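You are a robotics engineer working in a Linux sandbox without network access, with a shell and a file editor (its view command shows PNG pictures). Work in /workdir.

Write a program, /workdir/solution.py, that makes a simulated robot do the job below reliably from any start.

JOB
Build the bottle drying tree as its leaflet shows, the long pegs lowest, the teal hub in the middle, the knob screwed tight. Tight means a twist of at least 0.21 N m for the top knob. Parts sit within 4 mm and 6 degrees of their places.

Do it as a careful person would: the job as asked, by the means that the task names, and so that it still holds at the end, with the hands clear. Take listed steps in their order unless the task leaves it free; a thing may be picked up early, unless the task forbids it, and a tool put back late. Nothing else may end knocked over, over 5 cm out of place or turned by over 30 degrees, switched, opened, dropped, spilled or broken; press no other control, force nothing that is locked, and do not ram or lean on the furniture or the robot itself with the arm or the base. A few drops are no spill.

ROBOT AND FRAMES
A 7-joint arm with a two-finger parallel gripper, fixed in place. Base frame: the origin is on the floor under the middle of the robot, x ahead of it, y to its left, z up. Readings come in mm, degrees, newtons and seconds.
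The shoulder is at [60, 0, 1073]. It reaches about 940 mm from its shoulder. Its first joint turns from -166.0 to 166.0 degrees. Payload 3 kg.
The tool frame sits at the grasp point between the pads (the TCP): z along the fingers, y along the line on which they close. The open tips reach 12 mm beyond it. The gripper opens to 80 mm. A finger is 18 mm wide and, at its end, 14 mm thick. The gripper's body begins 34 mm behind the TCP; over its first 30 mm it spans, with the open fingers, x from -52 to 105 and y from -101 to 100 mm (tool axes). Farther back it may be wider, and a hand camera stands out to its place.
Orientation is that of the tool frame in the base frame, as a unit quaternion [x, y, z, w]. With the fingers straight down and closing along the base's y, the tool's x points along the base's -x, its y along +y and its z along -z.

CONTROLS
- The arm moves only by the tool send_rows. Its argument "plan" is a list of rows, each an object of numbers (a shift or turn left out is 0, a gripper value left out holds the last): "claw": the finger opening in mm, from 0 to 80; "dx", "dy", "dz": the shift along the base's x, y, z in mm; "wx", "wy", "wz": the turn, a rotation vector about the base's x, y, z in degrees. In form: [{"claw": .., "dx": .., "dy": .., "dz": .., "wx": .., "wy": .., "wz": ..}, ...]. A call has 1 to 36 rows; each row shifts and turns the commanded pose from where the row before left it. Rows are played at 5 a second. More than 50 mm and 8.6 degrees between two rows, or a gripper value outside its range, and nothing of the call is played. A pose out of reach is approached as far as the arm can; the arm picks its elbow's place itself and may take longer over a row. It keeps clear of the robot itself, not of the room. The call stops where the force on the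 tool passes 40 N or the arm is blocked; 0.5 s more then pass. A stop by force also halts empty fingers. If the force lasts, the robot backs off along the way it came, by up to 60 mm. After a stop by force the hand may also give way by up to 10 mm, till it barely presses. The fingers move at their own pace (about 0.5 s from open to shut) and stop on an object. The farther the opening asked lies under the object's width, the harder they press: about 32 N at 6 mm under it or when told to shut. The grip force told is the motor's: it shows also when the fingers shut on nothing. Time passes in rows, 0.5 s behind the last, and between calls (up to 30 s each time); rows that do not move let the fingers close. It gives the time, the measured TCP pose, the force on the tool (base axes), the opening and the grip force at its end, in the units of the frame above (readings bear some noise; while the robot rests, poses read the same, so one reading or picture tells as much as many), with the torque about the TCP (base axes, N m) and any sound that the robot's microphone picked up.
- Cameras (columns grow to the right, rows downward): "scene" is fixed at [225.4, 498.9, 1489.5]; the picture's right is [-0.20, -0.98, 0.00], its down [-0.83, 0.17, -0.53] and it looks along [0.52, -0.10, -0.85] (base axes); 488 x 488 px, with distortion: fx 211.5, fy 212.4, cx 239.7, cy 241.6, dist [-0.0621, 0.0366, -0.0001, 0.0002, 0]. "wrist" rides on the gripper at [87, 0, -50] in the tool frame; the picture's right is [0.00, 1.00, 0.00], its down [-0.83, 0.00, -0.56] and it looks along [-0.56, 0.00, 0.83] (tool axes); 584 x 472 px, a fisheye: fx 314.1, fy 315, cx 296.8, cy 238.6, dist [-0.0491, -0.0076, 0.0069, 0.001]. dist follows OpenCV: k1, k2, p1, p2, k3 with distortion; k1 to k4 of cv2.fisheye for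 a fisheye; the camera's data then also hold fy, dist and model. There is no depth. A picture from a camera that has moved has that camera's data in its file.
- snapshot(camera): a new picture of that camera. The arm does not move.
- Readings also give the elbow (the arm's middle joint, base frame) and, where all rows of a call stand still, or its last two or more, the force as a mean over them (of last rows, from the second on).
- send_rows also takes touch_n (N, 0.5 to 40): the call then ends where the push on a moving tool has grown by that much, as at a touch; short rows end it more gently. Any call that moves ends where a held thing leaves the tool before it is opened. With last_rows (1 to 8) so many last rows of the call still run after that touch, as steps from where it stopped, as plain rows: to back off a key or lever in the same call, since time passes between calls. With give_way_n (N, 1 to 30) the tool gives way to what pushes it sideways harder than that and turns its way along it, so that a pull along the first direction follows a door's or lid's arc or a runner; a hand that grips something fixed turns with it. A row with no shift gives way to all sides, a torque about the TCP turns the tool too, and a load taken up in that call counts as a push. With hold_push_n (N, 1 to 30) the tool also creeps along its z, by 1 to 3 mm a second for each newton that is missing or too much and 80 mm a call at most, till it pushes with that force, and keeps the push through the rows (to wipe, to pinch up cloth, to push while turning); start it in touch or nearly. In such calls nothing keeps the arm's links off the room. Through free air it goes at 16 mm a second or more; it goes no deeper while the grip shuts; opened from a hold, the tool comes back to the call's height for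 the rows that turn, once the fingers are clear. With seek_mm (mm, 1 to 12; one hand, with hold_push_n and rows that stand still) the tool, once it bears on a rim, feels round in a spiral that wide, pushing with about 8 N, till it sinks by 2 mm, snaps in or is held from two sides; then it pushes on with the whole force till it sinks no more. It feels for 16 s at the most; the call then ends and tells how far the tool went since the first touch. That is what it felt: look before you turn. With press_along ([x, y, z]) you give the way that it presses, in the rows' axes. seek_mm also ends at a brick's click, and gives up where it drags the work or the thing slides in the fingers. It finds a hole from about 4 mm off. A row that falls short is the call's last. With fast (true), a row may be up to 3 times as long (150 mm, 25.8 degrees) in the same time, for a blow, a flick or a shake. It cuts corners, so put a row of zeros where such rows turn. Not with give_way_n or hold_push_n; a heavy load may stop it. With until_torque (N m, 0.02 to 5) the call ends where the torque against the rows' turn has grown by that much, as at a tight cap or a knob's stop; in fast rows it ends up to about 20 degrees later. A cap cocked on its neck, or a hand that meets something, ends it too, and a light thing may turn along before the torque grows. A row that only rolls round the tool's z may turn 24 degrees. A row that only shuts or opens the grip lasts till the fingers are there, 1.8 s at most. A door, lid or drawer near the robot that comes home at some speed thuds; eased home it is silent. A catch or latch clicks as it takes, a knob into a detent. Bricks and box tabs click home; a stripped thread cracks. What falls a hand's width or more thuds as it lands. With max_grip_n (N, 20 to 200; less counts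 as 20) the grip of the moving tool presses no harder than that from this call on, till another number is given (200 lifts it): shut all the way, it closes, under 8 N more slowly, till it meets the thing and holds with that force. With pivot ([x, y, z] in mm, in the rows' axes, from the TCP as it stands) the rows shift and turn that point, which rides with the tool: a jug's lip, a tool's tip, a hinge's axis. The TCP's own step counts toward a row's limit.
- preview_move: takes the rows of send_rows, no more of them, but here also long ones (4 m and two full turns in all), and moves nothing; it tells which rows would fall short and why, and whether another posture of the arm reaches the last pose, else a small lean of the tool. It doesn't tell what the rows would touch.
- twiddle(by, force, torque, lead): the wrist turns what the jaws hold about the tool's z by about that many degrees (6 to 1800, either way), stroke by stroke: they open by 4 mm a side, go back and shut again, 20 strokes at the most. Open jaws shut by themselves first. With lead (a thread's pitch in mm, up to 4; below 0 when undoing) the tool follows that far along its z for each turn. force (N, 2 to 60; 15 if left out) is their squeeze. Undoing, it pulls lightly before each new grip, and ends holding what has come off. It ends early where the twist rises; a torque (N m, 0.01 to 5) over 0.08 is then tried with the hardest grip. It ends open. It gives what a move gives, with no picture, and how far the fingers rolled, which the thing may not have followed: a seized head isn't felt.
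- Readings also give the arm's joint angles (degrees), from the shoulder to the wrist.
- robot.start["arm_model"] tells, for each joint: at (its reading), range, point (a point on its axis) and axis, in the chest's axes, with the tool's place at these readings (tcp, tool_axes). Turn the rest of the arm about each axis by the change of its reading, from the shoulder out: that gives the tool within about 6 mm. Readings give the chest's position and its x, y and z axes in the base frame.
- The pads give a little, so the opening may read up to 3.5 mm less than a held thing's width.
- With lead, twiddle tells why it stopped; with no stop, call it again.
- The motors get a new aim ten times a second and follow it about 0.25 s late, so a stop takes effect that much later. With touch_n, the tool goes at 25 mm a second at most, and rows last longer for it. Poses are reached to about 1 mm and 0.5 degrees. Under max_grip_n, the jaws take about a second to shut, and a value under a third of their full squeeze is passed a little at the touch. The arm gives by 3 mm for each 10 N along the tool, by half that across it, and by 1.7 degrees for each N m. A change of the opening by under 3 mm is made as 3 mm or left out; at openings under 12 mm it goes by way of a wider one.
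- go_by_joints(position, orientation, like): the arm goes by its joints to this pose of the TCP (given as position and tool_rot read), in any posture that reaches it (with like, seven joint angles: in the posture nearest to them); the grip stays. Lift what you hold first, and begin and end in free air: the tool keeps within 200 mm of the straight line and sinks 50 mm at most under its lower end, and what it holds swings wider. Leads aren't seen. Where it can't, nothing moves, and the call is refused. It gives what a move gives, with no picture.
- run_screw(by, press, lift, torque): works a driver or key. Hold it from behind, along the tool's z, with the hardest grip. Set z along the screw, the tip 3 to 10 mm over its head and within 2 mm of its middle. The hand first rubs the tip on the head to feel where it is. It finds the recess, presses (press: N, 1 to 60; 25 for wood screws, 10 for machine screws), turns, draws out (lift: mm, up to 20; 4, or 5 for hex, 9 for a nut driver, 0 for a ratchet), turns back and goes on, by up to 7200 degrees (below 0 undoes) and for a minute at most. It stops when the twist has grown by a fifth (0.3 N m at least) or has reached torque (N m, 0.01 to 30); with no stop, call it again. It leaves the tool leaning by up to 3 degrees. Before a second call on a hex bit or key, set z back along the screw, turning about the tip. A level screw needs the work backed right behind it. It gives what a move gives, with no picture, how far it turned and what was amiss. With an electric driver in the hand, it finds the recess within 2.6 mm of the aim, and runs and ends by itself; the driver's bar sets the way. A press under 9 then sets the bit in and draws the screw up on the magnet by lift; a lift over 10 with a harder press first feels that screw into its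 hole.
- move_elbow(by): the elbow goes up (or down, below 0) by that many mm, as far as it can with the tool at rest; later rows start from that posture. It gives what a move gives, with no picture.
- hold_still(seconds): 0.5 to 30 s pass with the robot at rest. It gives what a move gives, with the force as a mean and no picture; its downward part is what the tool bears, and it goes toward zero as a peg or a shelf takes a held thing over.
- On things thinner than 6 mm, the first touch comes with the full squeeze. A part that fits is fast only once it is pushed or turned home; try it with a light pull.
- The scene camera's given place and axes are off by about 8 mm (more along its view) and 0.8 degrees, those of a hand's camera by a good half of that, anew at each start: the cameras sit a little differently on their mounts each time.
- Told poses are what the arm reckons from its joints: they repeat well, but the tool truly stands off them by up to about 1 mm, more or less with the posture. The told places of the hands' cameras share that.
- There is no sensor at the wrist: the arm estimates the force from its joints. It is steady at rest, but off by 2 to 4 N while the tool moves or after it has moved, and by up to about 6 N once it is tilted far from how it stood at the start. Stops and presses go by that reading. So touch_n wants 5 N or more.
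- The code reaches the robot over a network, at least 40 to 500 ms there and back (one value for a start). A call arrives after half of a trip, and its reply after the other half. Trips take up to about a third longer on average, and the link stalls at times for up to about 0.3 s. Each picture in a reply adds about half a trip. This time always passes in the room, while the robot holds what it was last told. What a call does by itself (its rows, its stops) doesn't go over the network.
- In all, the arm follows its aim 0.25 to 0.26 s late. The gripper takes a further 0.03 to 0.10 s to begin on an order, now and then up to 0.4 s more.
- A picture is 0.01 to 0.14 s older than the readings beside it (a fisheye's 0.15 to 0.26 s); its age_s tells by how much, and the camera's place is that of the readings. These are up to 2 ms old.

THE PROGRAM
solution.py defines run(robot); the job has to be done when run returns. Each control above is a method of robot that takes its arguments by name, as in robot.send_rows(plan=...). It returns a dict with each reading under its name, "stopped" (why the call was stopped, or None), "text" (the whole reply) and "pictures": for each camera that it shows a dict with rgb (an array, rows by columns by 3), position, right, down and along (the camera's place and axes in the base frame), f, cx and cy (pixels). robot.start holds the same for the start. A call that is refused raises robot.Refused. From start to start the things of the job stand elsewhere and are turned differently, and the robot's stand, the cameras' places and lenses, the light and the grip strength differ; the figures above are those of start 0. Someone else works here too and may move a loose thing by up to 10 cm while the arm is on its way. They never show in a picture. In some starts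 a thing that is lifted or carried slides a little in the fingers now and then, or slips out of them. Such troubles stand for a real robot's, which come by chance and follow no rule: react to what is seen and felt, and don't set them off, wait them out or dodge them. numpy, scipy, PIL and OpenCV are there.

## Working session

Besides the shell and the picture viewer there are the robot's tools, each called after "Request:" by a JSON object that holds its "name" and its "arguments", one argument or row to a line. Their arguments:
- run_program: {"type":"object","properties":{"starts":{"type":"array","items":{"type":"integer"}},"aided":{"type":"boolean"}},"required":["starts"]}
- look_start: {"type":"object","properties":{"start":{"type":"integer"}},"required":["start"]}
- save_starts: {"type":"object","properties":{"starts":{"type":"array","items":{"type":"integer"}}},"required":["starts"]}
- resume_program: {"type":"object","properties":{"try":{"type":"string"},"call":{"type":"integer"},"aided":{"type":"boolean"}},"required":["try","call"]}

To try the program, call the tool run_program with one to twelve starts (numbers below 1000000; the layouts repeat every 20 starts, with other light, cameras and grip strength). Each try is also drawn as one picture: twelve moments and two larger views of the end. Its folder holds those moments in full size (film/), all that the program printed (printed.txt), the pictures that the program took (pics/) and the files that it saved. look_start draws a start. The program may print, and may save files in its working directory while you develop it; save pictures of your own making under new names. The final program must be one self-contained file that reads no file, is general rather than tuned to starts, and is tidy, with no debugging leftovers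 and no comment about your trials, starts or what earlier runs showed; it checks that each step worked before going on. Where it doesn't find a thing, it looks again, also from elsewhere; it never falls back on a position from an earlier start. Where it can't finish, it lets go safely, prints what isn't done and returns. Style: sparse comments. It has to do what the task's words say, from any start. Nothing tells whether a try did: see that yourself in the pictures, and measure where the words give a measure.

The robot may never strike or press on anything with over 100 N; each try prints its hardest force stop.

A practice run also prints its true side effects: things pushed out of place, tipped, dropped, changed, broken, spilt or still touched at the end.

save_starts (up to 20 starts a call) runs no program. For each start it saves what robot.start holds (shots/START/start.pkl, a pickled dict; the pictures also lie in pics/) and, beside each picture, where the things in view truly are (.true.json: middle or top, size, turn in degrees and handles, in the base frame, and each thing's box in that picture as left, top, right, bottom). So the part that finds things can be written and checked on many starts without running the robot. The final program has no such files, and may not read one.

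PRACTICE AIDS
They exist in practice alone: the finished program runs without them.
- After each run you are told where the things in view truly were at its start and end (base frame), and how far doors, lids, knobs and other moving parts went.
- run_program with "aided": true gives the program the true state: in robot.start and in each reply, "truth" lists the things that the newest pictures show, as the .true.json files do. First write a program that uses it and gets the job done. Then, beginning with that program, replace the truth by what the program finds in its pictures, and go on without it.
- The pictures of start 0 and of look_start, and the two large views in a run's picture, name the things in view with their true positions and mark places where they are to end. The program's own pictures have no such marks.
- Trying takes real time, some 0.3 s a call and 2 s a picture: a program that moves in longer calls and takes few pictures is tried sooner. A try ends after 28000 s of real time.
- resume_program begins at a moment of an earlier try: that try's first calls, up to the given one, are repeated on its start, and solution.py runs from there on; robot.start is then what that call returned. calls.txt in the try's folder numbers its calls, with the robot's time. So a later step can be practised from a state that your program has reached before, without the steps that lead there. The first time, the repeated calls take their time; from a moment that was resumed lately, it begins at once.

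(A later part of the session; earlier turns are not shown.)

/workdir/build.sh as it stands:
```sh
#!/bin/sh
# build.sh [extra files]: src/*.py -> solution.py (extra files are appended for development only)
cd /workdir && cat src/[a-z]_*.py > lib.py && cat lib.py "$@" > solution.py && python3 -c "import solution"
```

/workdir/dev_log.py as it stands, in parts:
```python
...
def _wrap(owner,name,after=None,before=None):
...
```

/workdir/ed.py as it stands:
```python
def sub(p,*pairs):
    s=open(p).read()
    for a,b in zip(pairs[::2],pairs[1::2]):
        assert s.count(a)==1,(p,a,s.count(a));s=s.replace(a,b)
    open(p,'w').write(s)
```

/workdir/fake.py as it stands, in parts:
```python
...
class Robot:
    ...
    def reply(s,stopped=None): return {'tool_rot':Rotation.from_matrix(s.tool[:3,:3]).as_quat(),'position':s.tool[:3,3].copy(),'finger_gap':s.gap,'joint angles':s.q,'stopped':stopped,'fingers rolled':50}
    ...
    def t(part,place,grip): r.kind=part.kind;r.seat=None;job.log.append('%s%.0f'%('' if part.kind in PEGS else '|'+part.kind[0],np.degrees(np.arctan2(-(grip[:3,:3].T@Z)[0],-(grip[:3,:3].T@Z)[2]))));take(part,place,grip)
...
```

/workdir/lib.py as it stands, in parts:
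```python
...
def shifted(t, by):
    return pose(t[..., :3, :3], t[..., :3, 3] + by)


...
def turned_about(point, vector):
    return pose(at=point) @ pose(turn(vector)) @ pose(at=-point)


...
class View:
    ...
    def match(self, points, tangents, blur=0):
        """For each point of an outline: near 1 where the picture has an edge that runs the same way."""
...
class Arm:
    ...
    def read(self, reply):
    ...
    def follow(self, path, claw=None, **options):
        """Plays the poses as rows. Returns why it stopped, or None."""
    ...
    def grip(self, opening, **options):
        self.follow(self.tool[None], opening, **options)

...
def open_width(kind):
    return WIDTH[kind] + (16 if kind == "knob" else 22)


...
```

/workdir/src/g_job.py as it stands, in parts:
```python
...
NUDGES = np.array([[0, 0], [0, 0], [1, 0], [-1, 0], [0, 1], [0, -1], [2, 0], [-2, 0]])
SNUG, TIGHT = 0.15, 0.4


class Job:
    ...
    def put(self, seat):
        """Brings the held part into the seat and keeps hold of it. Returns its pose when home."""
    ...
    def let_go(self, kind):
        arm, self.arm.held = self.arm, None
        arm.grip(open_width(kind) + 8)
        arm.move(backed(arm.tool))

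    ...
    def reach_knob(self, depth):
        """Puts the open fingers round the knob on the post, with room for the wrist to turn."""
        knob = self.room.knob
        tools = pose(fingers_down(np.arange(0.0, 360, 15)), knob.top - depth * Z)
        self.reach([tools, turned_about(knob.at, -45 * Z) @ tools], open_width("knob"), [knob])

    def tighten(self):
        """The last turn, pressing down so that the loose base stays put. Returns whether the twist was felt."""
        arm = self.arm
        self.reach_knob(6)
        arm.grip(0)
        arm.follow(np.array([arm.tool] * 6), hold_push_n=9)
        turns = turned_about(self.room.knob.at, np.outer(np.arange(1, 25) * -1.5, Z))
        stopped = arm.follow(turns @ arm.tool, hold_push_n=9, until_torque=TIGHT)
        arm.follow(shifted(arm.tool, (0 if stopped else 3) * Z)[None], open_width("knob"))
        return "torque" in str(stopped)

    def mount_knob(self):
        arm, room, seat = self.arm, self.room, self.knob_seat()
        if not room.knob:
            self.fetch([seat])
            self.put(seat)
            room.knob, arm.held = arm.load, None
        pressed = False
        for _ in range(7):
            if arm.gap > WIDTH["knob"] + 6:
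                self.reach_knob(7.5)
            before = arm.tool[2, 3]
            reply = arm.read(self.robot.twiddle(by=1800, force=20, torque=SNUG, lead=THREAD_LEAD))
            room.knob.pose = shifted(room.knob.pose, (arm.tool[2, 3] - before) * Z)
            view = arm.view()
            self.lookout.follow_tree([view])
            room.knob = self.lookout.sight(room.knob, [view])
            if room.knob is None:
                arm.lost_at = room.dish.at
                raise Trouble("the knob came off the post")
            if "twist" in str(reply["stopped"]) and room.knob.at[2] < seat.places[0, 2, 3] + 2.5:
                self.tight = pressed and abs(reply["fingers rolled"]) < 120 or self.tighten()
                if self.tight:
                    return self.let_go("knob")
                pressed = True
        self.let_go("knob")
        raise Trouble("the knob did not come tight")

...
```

```bash
cd /workdir && python3 - <<'EOF'
from ed import sub
s=open('src/g_job.py').read()
a=s.index('    def tighten(self):');b=s.index('    def mount_knob(self):')
new='''    def tighten(self):
        """The last turn, pressing down so that the loose base stays put. Returns the twist that was felt."""
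        def roll(*angles, **options):
            arm.follow(turned_about(self.room.knob.at, np.outer(angles, Z)) @ arm.tool, **options)
            return arm.reply["moment"][2]

        arm, twists, felt = self.arm, [], 0.0
        self.reach_knob(6)
        idle = roll(2, 4, 2, 0)
        arm.grip(0)
        roll(*[0] * 6, hold_push_n=PRESS)
        while len(twists) < 11 and felt < FIRM + 0.1:
            twists.append(roll(-2, -4, -4, -4, hold_push_n=PRESS) - idle)
            felt = max(felt, sum(twists[-3:]) / 3)
        arm.follow(shifted(arm.tool, 3 * Z)[None], open_width("knob"))
        return felt

'''
s=s[:a]+new+s[b:]
open('src/g_job.py','w').write(s)
sub('src/g_job.py',
 'SNUG, TIGHT = 0.15, 0.4\n','SNUG, TIGHT, FIRM, PRESS = 0.15, 0.21, 0.4, 11\n',
 '        pressed = False\n','        turned_home = False\n',
 '''                self.tight = pressed and abs(reply["fingers rolled"]) < 120 or self.tighten()
                if self.tight:
                    return self.let_go("knob")
                pressed = True
''','''                # The reading is rough, so a twist with little to spare only counts on a knob that has held before.
                self.tight = self.tighten() > (TIGHT if turned_home and abs(reply["fingers rolled"]) < 120 else FIRM)
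                if self.tight:
                    return self.let_go("knob")
                turned_home = True
''')
EOF
awk 'length>120' src/*.py; grep -n "until_torque\|moment" fake.py src/*.py; cat fake.py | head -80
```

```text
fake.py:24:        return s.reply('torque' if 'until_torque' in o else st)
src/g_job.py:449:            return arm.reply["moment"][2]
# kinematic stand-in for the robot: exercises planning and the job's logic without pictures
from dv import *
import lib
class Robot:
    class Refused(Exception): pass
    def __init__(s,i):
        s.start=pickle.load(open(f'shots/{i}/start.pkl','rb'));s.T={}
        for cam in ['scene','wrist']:
            for t in json.load(open(f'shots/{i}/pics/000_{cam}.true.json'))['things']: s.T[(t['name'],tuple(t['centre']))]=t
        s.tool=pose(Rotation.from_quat(s.start['tool_rot']).as_matrix(),s.start['position']);s.gap=80;s.q=np.array(s.start['joint angles']);s.rows=0;s.seat=None;s.kind=None
    def reply(s,stopped=None): return {'tool_rot':Rotation.from_matrix(s.tool[:3,:3]).as_quat(),'position':s.tool[:3,3].copy(),'finger_gap':s.gap,'joint angles':s.q,'stopped':stopped,'fingers rolled':50}
    def send_rows(s,plan,**o):
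        arm=s.job.arm;st=None
        for r in plan:
            d=np.array([r[k] for k in('dx','dy','dz')]);w=np.array([r[k] for k in('wx','wy','wz')]);assert norm(d)<50 and norm(w)<8.6,(d,w);s.rows+=1
            s.tool=pose(turn(w)@s.tool[:3,:3],s.tool[:3,3]+d)
            if 'claw' in r: s.gap=r['claw'] or WIDTH[s.kind]
            if 'touch_n' not in o: s.q=arm.kinematics.solve(s.tool[None],(s.q*[1,1,0,1,1,1,1])[None],4)[0][0]
            elif arm.held and s.seat:
                p=arm.held.placed(s.tool@arm.held.pose)
                h=p.lowest-BENCH if isinstance(s.seat,Rest) else (p.at-s.seat.places[0,:3,3])@s.seat.axis-7*(p.kind=='knob')
                if h<0: s.tool=shifted(s.tool,-h*s.seat.axis);st='touch';break
        s.q=arm.kinematics.solve(s.tool[None],(s.q*[1,1,0,1,1,1,1])[None],8)[0][0]
        return s.reply('torque' if 'until_torque' in o else st)
    def twiddle(s,**o): s.gap=46;s.tool=shifted(s.tool,-7*Z);return s.reply('twist')
def world(i):
    r=Robot(i);job=r.job=Job(r);room=job.room;L=job.lookout
    for t in r.T.values():
        k={'long peg':'long','short peg':'short','top knob':'knob'}.get(t['name']) or ('teal' if t['size'][0]<80 else 'white')
        if t['name']!='drip dish': L.record(Part(k,shifted(spin(t['yaw']),np.r_[t['centre'][:2],762]),25*(k in PEGS)))
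    room.dish=Part('dish',shifted(spin(45.),np.mean([p.at for p in room.loose if p.kind=='long'],0)+[237,-169,0]));room.back=unit([1,1,0]);room.origin=room.dish.at
    L.find_base=lambda:None;L.search=lambda *a:None;L.sight=lambda p,v=():p;L.drift=lambda v:0*Z;L.follow_tree=lambda v:None;L.askew=lambda l:0.;job.arm.view=lambda:None
    job.log=[];take,put=job.take,job.put
    def t(part,place,grip): r.kind=part.kind;r.seat=None;job.log.append('%s%.0f'%('' if part.kind in PEGS else '|'+part.kind[0],np.degrees(np.arctan2(-(grip[:3,:3].T@Z)[0],-(grip[:3,:3].T@Z)[2]))));take(part,place,grip)
    def p(seat):
        r.seat=seat;h=put(seat);z=((r.tool@job.arm.held.pose)-h)[2,3]
        job.log[-1]+=('>rest' if isinstance(seat,Rest) else '>rack' if h[2,3]<770 else '(%d)'%z if z>1 and seat.kind in HUBS else '');r.seat=None;return h
    job.take,job.put=t,p;eh=job.empty_hand
    def e(): job.log.append('TROUBLE:'+str(sys.exc_info()[1]));eh()
    job.empty_hand=e
    return job
lib.find_in_hand=lambda h,v,b,s:h;lib.refit=lambda p,v,o:p
if __name__=='__main__':
    ch=lib.choose
    for i in map(int,sys.argv[1:]):
        job=world(i);t0=time.time()
        def c(arm,parts,seats):
            p=ch(arm,parts,seats)
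            if arm.room.planned: job.log.append('[%s d%.0f %s]'%(seats[0].kind[0],norm(parts[0].at-arm.room.dish.at),p and '%d/%d'%(p[0],ways_to_take(arm,p[2],p[4])[2].min())))
            elif p and p[0]>55: job.log.append('c%d'%p[0])
            return p
        lib.choose=c
        try: job.build()
        except Trouble as e: job.log.append('FAIL '+str(e))
        print(i,'r%.0f'%norm((job.room.dish.at-job.arm.kinematics.shoulder)[:2]),' '.join(job.log),'rows',job.robot.rows,'t%.0f'%(time.time()-t0),flush=True)
```

```bash
cd /workdir && cat > dev_tight.py <<'EOF'

def _tw(tag,r):
    T=r.get('truth') or []
    k=[t['yaw'] for t in T if t['name']=='top knob'];h=[t['yaw'] for t in sorted(T,key=lambda t:t['centre'][2]) if t['name']=='peg hub']
    snd=[l for l in r.get('text','').split('\n') if 'sound' in l or 'crack' in l]
    with open('tw.txt','a') as f: print(tag,'q7 %.1f'%r['joint angles'][6],'Mz %.2f'%r['moment'][2],'Fz %.1f'%r['ft_force'][2],'z %.1f'%r['position'][2],'gap %.1f'%r['finger_gap'],'grip %.0f'%r['grasp_force'],'knob',k,'hubs',h,r['stopped'] or '',snd or '',file=f)
_ON=[0]
def _on(s): _ON[0]=1;_tw('snug',s.arm.reply)
def _off(r,s): _ON[0]=0;_tw('felt %.2f'%r,s.arm.reply)
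_wrap(Job,'tighten',_off,_on)
_wrap(Arm,'read',lambda r,s,reply:_ON[0] and _tw('  ',reply))
EOF
sed -i "s/return {'tool_rot'/return {'moment':[0,0,getattr(s,'mz',0)],'tool_rot'/; s/return s.reply('torque' if 'until_torque' in o else st)/s.mz=0.6*('hold_push_n' in o);return s.reply(st)/" fake.py
./build.sh && timeout 500 python3 fake.py 3 && ./build.sh dev_log.py dev_tight.py
```

```text
3 r563 c72 |w-57(51) [t d164 37/7] [w d176 14/7] [k d161 None] c88 |k0>rest -32 24 -10 -10 |t-57(39) -10 -10 -10 -10 |w0(3) -32 -20 -10 -10 |k0 rows 1826 t71
```

Request:
{"name": "run_program", "arguments": {
  "starts": [147,98,99,141,130,125,149,143],
  "aided": true
}}

```text
start 147: the program ran to its end; ended at 820 s after 310 calls; force stops 0; side effects: none; picture: runs/029_start147/film.png
truly, at the start (base frame, mm): long peg middle [81.0, 605.0, 824.0], turned -45.0 degrees; long peg middle [113.0, 573.0, 824.0], turned -45.0 degrees; long peg middle [113.0, 636.0, 824.0], turned -45.0 degrees; long peg middle [145.0, 605.0, 824.0], turned -45.0 degrees; peg hub middle [261.0, 585.0, 788.0], turned 58.0 degrees; short peg middle [442.0, 173.0, 807.0], turned -45.0 degrees; short peg middle [474.0, 142.0, 807.0], turned -45.0 degrees; short peg middle [474.0, 205.0, 807.0], turned -45.0 degrees; short peg middle [506.0, 173.0, 807.0], turned -45.0 degrees; peg hub middle [287.0, 231.0, 788.0], turned 54.0 degrees; short peg middle [505.0, 237.0, 807.0], turned -45.0 degrees; short peg middle [537.0, 205.0, 807.0], turned -45.0 degrees; short peg middle [537.0, 269.0, 807.0], turned -45.0 degrees; short peg middle [569.0, 237.0, 807.0], turned -45.0 degrees; peg hub middle [138.0, 456.0, 788.0], turned -45.0 degrees; top knob middle [470.0, 329.0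, 773.0], turned -45.0 degrees
truly, at the end (base frame, mm): long peg middle [303.0, 394.0, 845.0], turned -131.0 degrees; long peg middle [396.0, 480.0, 845.0], turned -42.0 degrees; long peg middle [392.0, 390.0, 845.0], turned -129.0 degrees; long peg middle [306.0, 484.0, 845.0], turned -33.0 degrees; peg hub middle [349.0, 437.0, 914.0], turned 42.0 degrees; short peg middle [384.0, 398.0, 935.0], turned -62.0 degrees; short peg middle [314.0, 476.0, 935.0], turned 39.0 degrees; short peg middle [310.0, 402.0, 935.0], turned -57.0 degrees; short peg middle [388.0, 473.0, 935.0], turned 104.0 degrees; peg hub middle [349.0, 437.0, 862.0], turned 42.0 degrees; short peg middle [296.0, 440.0, 883.0], turned -84.0 degrees; short peg middle [401.0, 434.0, 883.0], turned -43.0 degrees; short peg middle [346.0, 384.0, 883.0], turned -107.0 degrees; short peg middle [351.0, 490.0, 883.0], turned 25.0 degrees; peg hub middle [349.0, 437.0, 810.0], turned -48.0 degrees; top knob middle [349.0, 437.0, 951.0], turned -70.0 degrees
The drying tree is built and its knob is tight.

start 98: the program ran to its end; ended at 827 s after 303 calls; force stops 0; side effects: none; picture: runs/029_start98/film.png
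truly, at the start (base frame, mm): long peg middle [187.0, 711.0, 824.0], turned -45.0 degrees; long peg middle [219.0, 679.0, 824.0], turned -45.0 degrees; long peg middle [219.0, 742.0, 824.0], turned -45.0 degrees; long peg middle [251.0, 711.0, 824.0], turned -45.0 degrees; peg hub middle [346.0, 679.0, 788.0], turned -45.0 degrees; short peg middle [548.0, 279.0, 807.0], turned -45.0 degrees; short peg middle [580.0, 247.0, 807.0], turned -45.0 degrees; short peg middle [580.0, 311.0, 807.0], turned -45.0 degrees; short peg middle [612.0, 279.0, 807.0], turned -45.0 degrees; peg hub middle [665.0, 207.0, 788.0], turned -116.0 degrees; short peg middle [612.0, 343.0, 807.0], turned -45.0 degrees; short peg middle [643.0, 311.0, 807.0], turned -45.0 degrees; short peg middle [643.0, 375.0, 807.0], turned -45.0 degrees; short peg middle [675.0, 343.0, 807.0], turned -45.0 degrees; peg hub middle [222.0, 511.0, 788.0], turned 142.0 degrees; top knob middle [618.0, 491.0, 773.0], turned -31.0 degrees
truly, at the end (base frame, mm): long peg middle [502.0, 586.0, 845.0], turned -37.0 degrees; long peg middle [411.0, 498.0, 845.0], turned -84.0 degrees; long peg middle [412.0, 587.0, 845.0], turned -45.0 degrees; long peg middle [500.0, 496.0, 845.0], turned -104.0 degrees; peg hub middle [457.0, 542.0, 914.0], turned -46.0 degrees; short peg middle [419.0, 505.0, 935.0], turned -55.0 degrees; short peg middle [493.0, 504.0, 935.0], turned -48.0 degrees; short peg middle [495.0, 578.0, 935.0], turned 84.0 degrees; short peg middle [420.0, 580.0, 935.0], turned 53.0 degrees; peg hub middle [457.0, 541.0, 862.0], turned -46.0 degrees; short peg middle [456.0, 489.0, 883.0], turned -91.0 degrees; short peg middle [404.0, 542.0, 883.0], turned 52.0 degrees; short peg middle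 [458.0, 594.0, 883.0], turned 103.0 degrees; short peg middle [510.0, 541.0, 883.0], turned 165.0 degrees; peg hub middle [456.0, 541.0, 810.0], turned 134.0 degrees; top knob middle [456.0, 541.0, 951.0], turned -136.0 degrees
The drying tree is built and its knob is tight.

start 99: the program ran to its end; ended at 928 s after 307 calls; force stops 0; side effects: none; picture: runs/029_start99/film.png
truly, at the start (base frame, mm): long peg middle [116.0, 569.0, 824.0], turned -45.0 degrees; long peg middle [148.0, 537.0, 824.0], turned -45.0 degrees; long peg middle [148.0, 601.0, 824.0], turned -45.0 degrees; long peg middle [180.0, 569.0, 824.0], turned -45.0 degrees; peg hub middle [276.0, 538.0, 788.0], turned -45.0 degrees; short peg middle [477.0, 138.0, 807.0], turned -45.0 degrees; short peg middle [509.0, 106.0, 807.0], turned -45.0 degrees; short peg middle [509.0, 170.0, 807.0], turned -45.0 degrees; short peg middle [541.0, 138.0, 807.0], turned -45.0 degrees; peg hub middle [357.0, 154.0, 788.0], turned -33.0 degrees; short peg middle [541.0, 202.0, 807.0], turned -45.0 degrees; short peg middle [573.0, 170.0, 807.0], turned -45.0 degrees; short peg middle [573.0, 234.0, 807.0], turned -45.0 degrees; short peg middle [604.0, 202.0, 807.0], turned -45.0 degrees; peg hub middle [173.0, 421.0, 788.0], turned -45.0 degrees; top knob middle [504.0, 309.0, 773.0], turned -35.0 degrees
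truly, at the end (base frame, mm): long peg middle [429.0, 354.0, 845.0], turned -130.0 degrees; long peg middle [340.0, 444.0, 845.0], turned -31.0 degrees; long peg middle [430.0, 444.0, 845.0], turned 173.0 degrees; long peg middle [340.0, 355.0, 845.0], turned 31.0 degrees; peg hub middle [385.0, 400.0, 914.0], turned -45.0 degrees; short peg middle [422.0, 362.0, 935.0], turned -44.0 degrees; short peg middle [348.0, 437.0, 935.0], turned 36.0 degrees; short peg middle [348.0, 363.0, 935.0], turned -54.0 degrees; short peg middle [423.0, 437.0, 935.0], turned 107.0 degrees; peg hub middle [385.0, 400.0, 862.0], turned -46.0 degrees; short peg middle [438.0, 398.0, 883.0], turned -48.0 degrees; short peg middle [386.0, 452.0, 883.0], turned 1.0 degrees; short peg middle [384.0, 347.0, 883.0], turned -105.0 degrees; short peg middle [333.0, 401.0, 883.0], turned 61.0 degrees; peg hub middle [385.0, 399.0, 810.0], turned -135.0 degrees; top knob middle [385.0, 400.0, 951.0], turned -49.0 degrees
The drying tree is built and its knob is tight.

start 141: the program ran to its end; ended at 824 s after 297 calls; force stops 0; side effects: none; picture: runs/029_start141/film.png
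truly, at the start (base frame, mm): long peg middle [152.0, 746.0, 824.0], turned -45.0 degrees; long peg middle [184.0, 714.0, 824.0], turned -45.0 degrees; long peg middle [184.0, 778.0, 824.0], turned -45.0 degrees; long peg middle [216.0, 746.0, 824.0], turned -45.0 degrees; peg hub middle [311.0, 714.0, 788.0], turned -45.0 degrees; short peg middle [513.0, 315.0, 807.0], turned -45.0 degrees; short peg middle [544.0, 283.0, 807.0], turned -45.0 degrees; short peg middle [544.0, 346.0, 807.0], turned -45.0 degrees; short peg middle [576.0, 315.0, 807.0], turned -45.0 degrees; peg hub middle [446.0, 349.0, 788.0], turned -60.0 degrees; short peg middle [576.0, 378.0, 807.0], turned -45.0 degrees; short peg middle [608.0, 346.0, 807.0], turned -45.0 degrees; short peg middle [608.0, 410.0, 807.0], turned -45.0 degrees; short peg middle [640.0, 378.0, 807.0], turned -45.0 degrees; peg hub middle [209.0, 598.0, 788.0], turned -45.0 degrees; top knob middle [544.0, 515.0, 773.0], turned 165.0 degrees
truly, at the end (base frame, mm): long peg middle [375.0, 533.0, 845.0], turned -80.0 degrees; long peg middle [464.0, 532.0, 845.0], turned -138.0 degrees; long peg middle [377.0, 622.0, 845.0], turned -35.0 degrees; peg hub middle [421.0, 577.0, 914.0], turned -46.0 degrees; short peg middle [383.0, 540.0, 935.0], turned -55.0 degrees; short peg middle [458.0, 539.0, 935.0], turned -60.0 degrees; short peg middle [458.0, 614.0, 935.0], turned 107.0 degrees; short peg middle [384.0, 614.0, 935.0], turned 94.0 degrees; peg hub middle [421.0, 577.0, 862.0], turned -46.0 degrees; short peg middle [420.0, 524.0, 883.0], turned -99.0 degrees; short peg middle [368.0, 577.0, 883.0], turned 39.0 degrees; short peg middle [422.0, 629.0, 883.0], turned 100.0 degrees; short peg middle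 [474.0, 576.0, 883.0], turned 165.0 degrees; peg hub middle [421.0, 577.0, 810.0], turned -46.0 degrees; top knob middle [421.0, 576.0, 951.0], turned 44.0 degrees; drip dish middle [421.0, 576.0, 857.0], turned -45.0 degrees
The drying tree is built and its knob is tight.

start 130: the program ran to its end; ended at 844 s after 283 calls; force stops 0; side effects: none; picture: runs/029_start130/film.png
truly, at the start (base frame, mm): long peg middle [293.0, 605.0, 824.0], turned -45.0 degrees; long peg middle [325.0, 573.0, 824.0], turned -45.0 degrees; long peg middle [325.0, 636.0, 824.0], turned -45.0 degrees; long peg middle [357.0, 605.0, 824.0], turned -45.0 degrees; peg hub middle [453.0, 573.0, 788.0], turned -45.0 degrees; short peg middle [654.0, 173.0, 807.0], turned -45.0 degrees; short peg middle [686.0, 141.0, 807.0], turned -45.0 degrees; short peg middle [686.0, 205.0, 807.0], turned -45.0 degrees; short peg middle [718.0, 173.0, 807.0], turned -45.0 degrees; peg hub middle [463.0, 271.0, 788.0], turned -12.0 degrees; short peg middle [718.0, 237.0, 807.0], turned -45.0 degrees; short peg middle [750.0, 205.0, 807.0], turned -45.0 degrees; short peg middle [750.0, 269.0, 807.0], turned -45.0 degrees; short peg middle [781.0, 237.0, 807.0], turned -45.0 degrees; peg hub middle [350.0, 456.0, 788.0], turned -45.0 degrees; top knob middle [713.0, 345.0, 773.0], turned 10.0 degrees
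truly, at the end (base frame, mm): long peg middle [609.0, 480.0, 845.0], turned -37.0 degrees; long peg middle [519.0, 481.0, 845.0], turned -32.0 degrees; long peg middle [517.0, 391.0, 845.0], turned -150.0 degrees; long peg middle [607.0, 390.0, 845.0], turned -127.0 degrees; peg hub middle [562.0, 436.0, 914.0], turned -46.0 degrees; short peg middle [510.0, 437.0, 883.0], turned 80.0 degrees; short peg middle [615.0, 435.0, 883.0], turned -100.0 degrees; short peg middle [600.0, 473.0, 935.0], turned -74.0 degrees; short peg middle [562.0, 384.0, 883.0], turned 1.0 degrees; peg hub middle [562.0, 436.0, 862.0], turned 44.0 degrees; short peg middle [524.0, 399.0, 935.0], turned -96.0 degrees; short peg middle [599.0, 398.0, 935.0], turned -60.0 degrees; short peg middle [563.0, 489.0, 883.0], turned 83.0 degrees; short peg middle [526.0, 474.0, 935.0], turned 16.0 degrees; peg hub middle [563.0, 436.0, 810.0], turned -46.0 degrees; top knob middle [562.0, 436.0, 951.0], turned 158.0 degrees
The drying tree is built and its knob is tight.

start 125: the program ran to its end; ended at 937 s after 335 calls; force stops 0; side effects: none; picture: runs/029_start125/film.png
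truly, at the start (base frame, mm): long peg middle [81.0, 675.0, 824.0], turned -45.0 degrees; long peg middle [113.0, 644.0, 824.0], turned -45.0 degrees; long peg middle [113.0, 707.0, 824.0], turned -45.0 degrees; long peg middle [145.0, 675.0, 824.0], turned -45.0 degrees; peg hub middle [240.0, 644.0, 788.0], turned -45.0 degrees; short peg middle [442.0, 244.0, 807.0], turned -45.0 degrees; short peg middle [474.0, 212.0, 807.0], turned -45.0 degrees; short peg middle [474.0, 276.0, 807.0], turned -45.0 degrees; short peg middle [505.0, 244.0, 807.0], turned -45.0 degrees; peg hub middle [278.0, 345.0, 788.0], turned -130.0 degrees; short peg middle [505.0, 308.0, 807.0], turned -45.0 degrees; short peg middle [537.0, 276.0, 807.0], turned -45.0 degrees; short peg middle [537.0, 340.0, 807.0], turned -45.0 degrees; short peg middle [569.0, 308.0, 807.0], turned -45.0 degrees; peg hub middle [138.0, 527.0, 788.0], turned -45.0 degrees; top knob middle [470.0, 400.0, 773.0], turned -45.0 degrees
truly, at the end (base frame, mm): long peg middle [305.0, 461.0, 845.0], turned -127.0 degrees; long peg middle [395.0, 550.0, 845.0], turned -44.0 degrees; long peg middle [395.0, 461.0, 845.0], turned -126.0 degrees; long peg middle [305.0, 550.0, 845.0], turned -43.0 degrees; peg hub middle [350.0, 506.0, 914.0], turned -45.0 degrees; short peg middle [312.0, 469.0, 935.0], turned -54.0 degrees; short peg middle [387.0, 468.0, 935.0], turned -60.0 degrees; short peg middle [388.0, 543.0, 935.0], turned 59.0 degrees; short peg middle [313.0, 544.0, 935.0], turned 17.0 degrees; peg hub middle [350.0, 506.0, 862.0], turned -135.0 degrees; short peg middle [403.0, 506.0, 883.0], turned -3.0 degrees; short peg middle [297.0, 506.0, 883.0], turned 62.0 degrees; short peg middle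 [350.0, 559.0, 883.0], turned 104.0 degrees; short peg middle [350.0, 453.0, 883.0], turned -50.0 degrees; peg hub middle [350.0, 506.0, 810.0], turned -45.0 degrees; top knob middle [350.0, 506.0, 951.0], turned 6.0 degrees
The drying tree is built and its knob is tight.

start 149: the program ran to its end; ended at 814 s after 283 calls; force stops 0; side effects: none; picture: runs/029_start149/film.png
truly, at the start (base frame, mm): long peg middle [152.0, 605.0, 824.0], turned -45.0 degrees; long peg middle [184.0, 573.0, 824.0], turned -45.0 degrees; long peg middle [184.0, 636.0, 824.0], turned -45.0 degrees; long peg middle [216.0, 605.0, 824.0], turned -45.0 degrees; peg hub middle [311.0, 573.0, 788.0], turned -45.0 degrees; short peg middle [513.0, 173.0, 807.0], turned -45.0 degrees; short peg middle [544.0, 141.0, 807.0], turned -45.0 degrees; short peg middle [544.0, 205.0, 807.0], turned -45.0 degrees; short peg middle [576.0, 173.0, 807.0], turned -45.0 degrees; peg hub middle [459.0, 235.0, 788.0], turned -115.0 degrees; short peg middle [576.0, 237.0, 807.0], turned -45.0 degrees; short peg middle [608.0, 205.0, 807.0], turned -45.0 degrees; short peg middle [608.0, 269.0, 807.0], turned -45.0 degrees; short peg middle [640.0, 237.0, 807.0], turned -45.0 degrees; peg hub middle [209.0, 456.0, 788.0], turned -45.0 degrees; top knob middle [541.0, 329.0, 773.0], turned -45.0 degrees
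truly, at the end (base frame, mm): long peg middle [376.0, 390.0, 845.0], turned -128.0 degrees; long peg middle [376.0, 479.0, 845.0], turned -30.0 degrees; long peg middle [466.0, 479.0, 845.0], turned -18.0 degrees; long peg middle [466.0, 390.0, 845.0], turned -126.0 degrees; peg hub middle [420.0, 435.0, 914.0], turned -45.0 degrees; short peg middle [458.0, 398.0, 935.0], turned -47.0 degrees; short peg middle [383.0, 472.0, 935.0], turned 36.0 degrees; short peg middle [383.0, 398.0, 935.0], turned -54.0 degrees; short peg middle [458.0, 473.0, 935.0], turned 126.0 degrees; peg hub middle [420.0, 435.0, 862.0], turned -134.0 degrees; short peg middle [368.0, 434.0, 883.0], turned 1.0 degrees; short peg middle [473.0, 435.0, 883.0], turned 63.0 degrees; short peg middle [421.0, 382.0, 883.0], turned -84.0 degrees; short peg middle [420.0, 488.0, 883.0], turned 131.0 degrees; peg hub middle [421.0, 435.0, 810.0], turned -45.0 degrees; top knob middle [421.0, 435.0, 951.0], turned 3.0 degrees
The drying tree is built and its knob is tight.

start 143: the program ran to its end; ended at 845 s after 302 calls; force stops 0; side effects: none; picture: runs/029_start143/film.png
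truly, at the start (base frame, mm): long peg middle [187.0, 569.0, 824.0], turned -45.0 degrees; long peg middle [219.0, 537.0, 824.0], turned -45.0 degrees; long peg middle [219.0, 601.0, 824.0], turned -45.0 degrees; long peg middle [251.0, 569.0, 824.0], turned -45.0 degrees; peg hub middle [346.0, 537.0, 788.0], turned -45.0 degrees; short peg middle [548.0, 138.0, 807.0], turned -45.0 degrees; short peg middle [580.0, 106.0, 807.0], turned -45.0 degrees; short peg middle [580.0, 170.0, 807.0], turned -45.0 degrees; short peg middle [612.0, 138.0, 807.0], turned -45.0 degrees; peg hub middle [306.0, 333.0, 788.0], turned -138.0 degrees; short peg middle [612.0, 202.0, 807.0], turned -45.0 degrees; short peg middle [643.0, 170.0, 807.0], turned -45.0 degrees; short peg middle [643.0, 233.0, 807.0], turned -45.0 degrees; short peg middle [675.0, 202.0, 807.0], turned -45.0 degrees; peg hub middle [244.0, 421.0, 788.0], turned -45.0 degrees; top knob middle [576.0, 293.0, 773.0], turned -45.0 degrees
truly, at the end (base frame, mm): long peg middle [501.0, 356.0, 845.0], turned -127.0 degrees; long peg middle [412.0, 446.0, 845.0], turned -31.0 degrees; long peg middle [501.0, 445.0, 845.0], turned 170.0 degrees; long peg middle [411.0, 357.0, 845.0], turned -50.0 degrees; peg hub middle [456.0, 401.0, 914.0], turned -47.0 degrees; short peg middle [492.0, 363.0, 935.0], turned -51.0 degrees; short peg middle [420.0, 440.0, 935.0], turned 34.0 degrees; short peg middle [418.0, 365.0, 935.0], turned -56.0 degrees; short peg middle [495.0, 438.0, 935.0], turned 124.0 degrees; peg hub middle [456.0, 401.0, 862.0], turned -136.0 degrees; short peg middle [457.0, 453.0, 883.0], turned -3.0 degrees; short peg middle [509.0, 400.0, 883.0], turned 61.0 degrees; short peg middle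 [403.0, 402.0, 883.0], turned 13.0 degrees; short peg middle [455.0, 348.0, 883.0], turned -106.0 degrees; peg hub middle [456.0, 401.0, 810.0], turned -136.0 degrees; top knob middle [456.0, 401.0, 951.0], turned -17.0 degrees
The drying tree is built and its knob is tight.
```

```bash
cd /workdir && cat > t55.py <<'EOF'
import re,glob,sys
for d in sorted(glob.glob('runs/%s_*'%sys.argv[1])):
    L=open(d+'/tw.txt').read().split('\n');print('==',d);k0=h0=None;out=[]
    for l in L:
        m=re.match(r'(.*?) q7 (\S+) Mz (\S+) Fz (\S+) z (\S+) gap (\S+) grip (\S+) knob \[(.*?)\] hubs \[(.*?)\](.*)',l)
        if not m: continue
        tag,q,M,F,z,gap,grip,k,h,rest=m.groups()
        k=float(k) if k else None;h=float(h.split(',')[0]) if h else None
        if k0 is None: k0=k
        if h0 is None: h0=h
        w=lambda a,b:'?' if a is None else '%d'%(-((a-b+180)%360-180))
        out.append('%s%s/%s/%s'%(tag.strip()+':' if tag.strip() else '',M.replace('0.','.'),w(k,k0),w(h,h0))+('!'+rest[:30] if rest.strip() and tag!='snug' else ''))
        if float(grip)>5: g=grip
        if tag.startswith('felt'): print(' '.join(out),'grip',g,'z',z);out=[]
EOF
python3 t55.py 029; grep -h "TROUBLE" runs/029_*/notes.txt; for d in runs/029_*; do echo $d $(grep "twist at" $d/notes.txt | awk '{print $(NF-2)}'); done
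```

```text
== runs/029_start125
snug:.11/0/0 .10/0/0 .00/0/0 .11/0/0 .06/0/0 .13/0/0 .11/1/0 .10/1/0 .05/1/0 .00/1/0 .40/1/0 .28/4/0 .27/7/0 .41/10/0 .43/11/0 .47/11/0 .00/11/0 felt 0.44:.00/11/0 grip 22 z 953.9
== runs/029_start130
snug:.14/0/0 .15/0/0 .07/0/0 .02/0/0 -.08/0/0 .25/3/0 .10/4/0 .03/4/0 .25/6/0 .51/9/0 .58/13/0 .42/16/0 .31/19/0 .39/23/0 .48/26/0 .59/29/1 -.04/29/1 felt 0.43:-.04/29/1 grip 40 z 951.8
== runs/029_start141
snug:.11/0/0 -.08/0/0 .18/0/0 .17/1/0 .18/1/0 .16/4/0 .35/8/0 .54/11/0 .45/15/0 .48/17/1 .65/17/1 .33/18/1 .38/18/1 .12/18/1 .21/18/1 .34/18/1 .07/18/1 felt 0.35:.07/18/1 grip 39 z 949.4
snug:.06/18/1 .15/18/1 .14/18/1 .25/18/1 .27/18/1 .53/21/1 .54/22/1 .67/22/1 .57/23/1 .34/23/1 .49/23/1 .21/23/1 .56/23/1 .74/25/1 .74/28/1 .16/28/1 felt 0.54:.16/28/1 grip 39 z 952.8
== runs/029_start143
snug:.11/0/0 .05/0/0 .21/0/0 .03/0/0 .23/0/0 .47/3/0 .28/7/0 .37/9/0 .41/10/0 .27/10/0 .38/10/0 .15/10/0 .18/10/0 .31/12/0 .31/15/0 .43/18/1 .03/18/1 felt 0.16:.03/18/1 grip 30 z 955.3
snug:.02/18/1 -.04/18/1 -.01/18/1 .00/18/1 .00/18/1 .37/21/1 .80/24/2 .75/26/2 .05/26/2 felt 0.65:.05/26/2 grip 34 z 954.4
== runs/029_start147
snug:.11/0/0 -.02/0/0 -.06/0/0 -.10/0/0 -.04/0/0 .27/3/0 .42/5/0 .28/6/0 .26/6/0 .11/6/0 .06/6/0 .27/6/0 .42/9/1 .23/10/1 .04/11/2 .19/11/3 .00/11/3 felt 0.38:.00/11/3 grip 21 z 953.9
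snug:.04/11/3 -.14/11/3 -.11/11/3 -.09/11/3 -.04/11/3 .36/12/3 .03/12/3 .19/12/3 .10/12/3 .06/12/3 .00/12/3 .33/13/3 .29/16/3 .40/18/3 .25/18/3 .22/18/3 .04/18/3 felt 0.45:.04/18/3 grip 21 z 953.1
== runs/029_start149
snug:-.07/0/0 -.04/0/0 -.02/0/0 .08/1/0 -.10/1/0 .36/4/0 .37/7/0 .51/8/0 .47/10/0 .32/10/0 .10/10/0 .08/10/0 -.02/10/0 -.02/11/0 .38/13/0 .68/16/0 -.01/16/0 felt 0.47:-.01/16/0 grip 34 z 952.5
== runs/029_start98
snug:-.21/0/0 -.18/0/0 -.14/0/0 .04/0/0 -.08/0/0 .25/3/0 .15/6/0 .30/8/0 .15/9/0 .05/9/0 .09/9/0 -.10/9/0 -.22/9/0 -.01/10/0 -.02/12/1 -.01/15/1 -.32/15/1 felt 0.37:-.32/15/1 grip 21 z 952.5
snug:-.18/16/1 -.15/16/1 -.17/16/1 -.25/16/1 -.01/16/1 .21/16/1 .25/16/1 .06/17/1 .16/17/1 .02/17/1 -.04/17/1 .00/17/1 -.01/17/1 .27/18/1 .30/19/1 .21/20/1 -.22/20/1 felt 0.43:-.22/20/1 grip 23 z 951.8
== runs/029_start99
snug:-.25/0/0 -.25/0/0 -.29/0/0 .00/0/0 -.19/0/0 .07/4/0 .18/7/0 .00/11/0 .08/15/0 .21/19/0 .44/22/0 -.26/23/0 felt 0.53:-.26/23/0 grip 45 z 954.1
  88   67 v12 TROUBLE Trouble('the white hub was no longer where it had been')
 129  113 v21 TROUBLE Trouble('the white hub slipped out of the fingers')
runs/029_start125 162.00
runs/029_start130 115.00
runs/029_start141 269.00 22.00
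runs/029_start143 118.00 2.00
runs/029_start147 259.00 0.00
runs/029_start149 194.00
runs/029_start98 129.00 0.00
runs/029_start99 166.00
```

```bash
cd /workdir && ./build.sh && cp solution.py sol_030.py && rm -rf src_030 && cp -r src src_030
python3 -m pyflakes solution.py 2>&1 | head; awk 'length>120' solution.py; grep -n "open(\|truth\|pickle\|print(" solution.py; grep -n "#" solution.py | grep -v -- "-----"
python3 - <<'EOF'
import ast,re,collections
s=open('/workdir/solution.py').read();t=ast.parse(s)
names=set()
for n in ast.walk(t):
    if isinstance(n,(ast.FunctionDef,ast.ClassDef)): names.add(n.name)
for n in t.body:
    if isinstance(n,ast.Assign):
        for m in ast.walk(n.targets[0]):
            if isinstance(m,ast.Name): names.add(m.id)
print([n for n in names if len(re.findall(r'\b'+n+r'\b',s))<2])
EOF
wc -l solution.py
```

```text
python3.13: No module named pyflakes
1720:        print("The drying tree is built and its knob is tight.")
1723:        print(f"Stopped: {trouble}. Not done: {', '.join(job.left_to_do()) or 'the last look at the tree'}.")
120:    # Balls that cover the forearm, which bulges to one side of the wrist: sideways, toward the elbow, radius.
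815:    # The fit can catch on a neighbouring edge, so it is begun again from changed mounts while that helps.
976:    # Most often a part has stayed put or slid; a swing is hard to tell from an edge behind the part's foot.
1329:    # seats
1347:    # handling
1541:    # steps
1655:                # The reading is rough, so a twist with little to spare only counts on a knob that has held before.
[]
1723 solution.py
```

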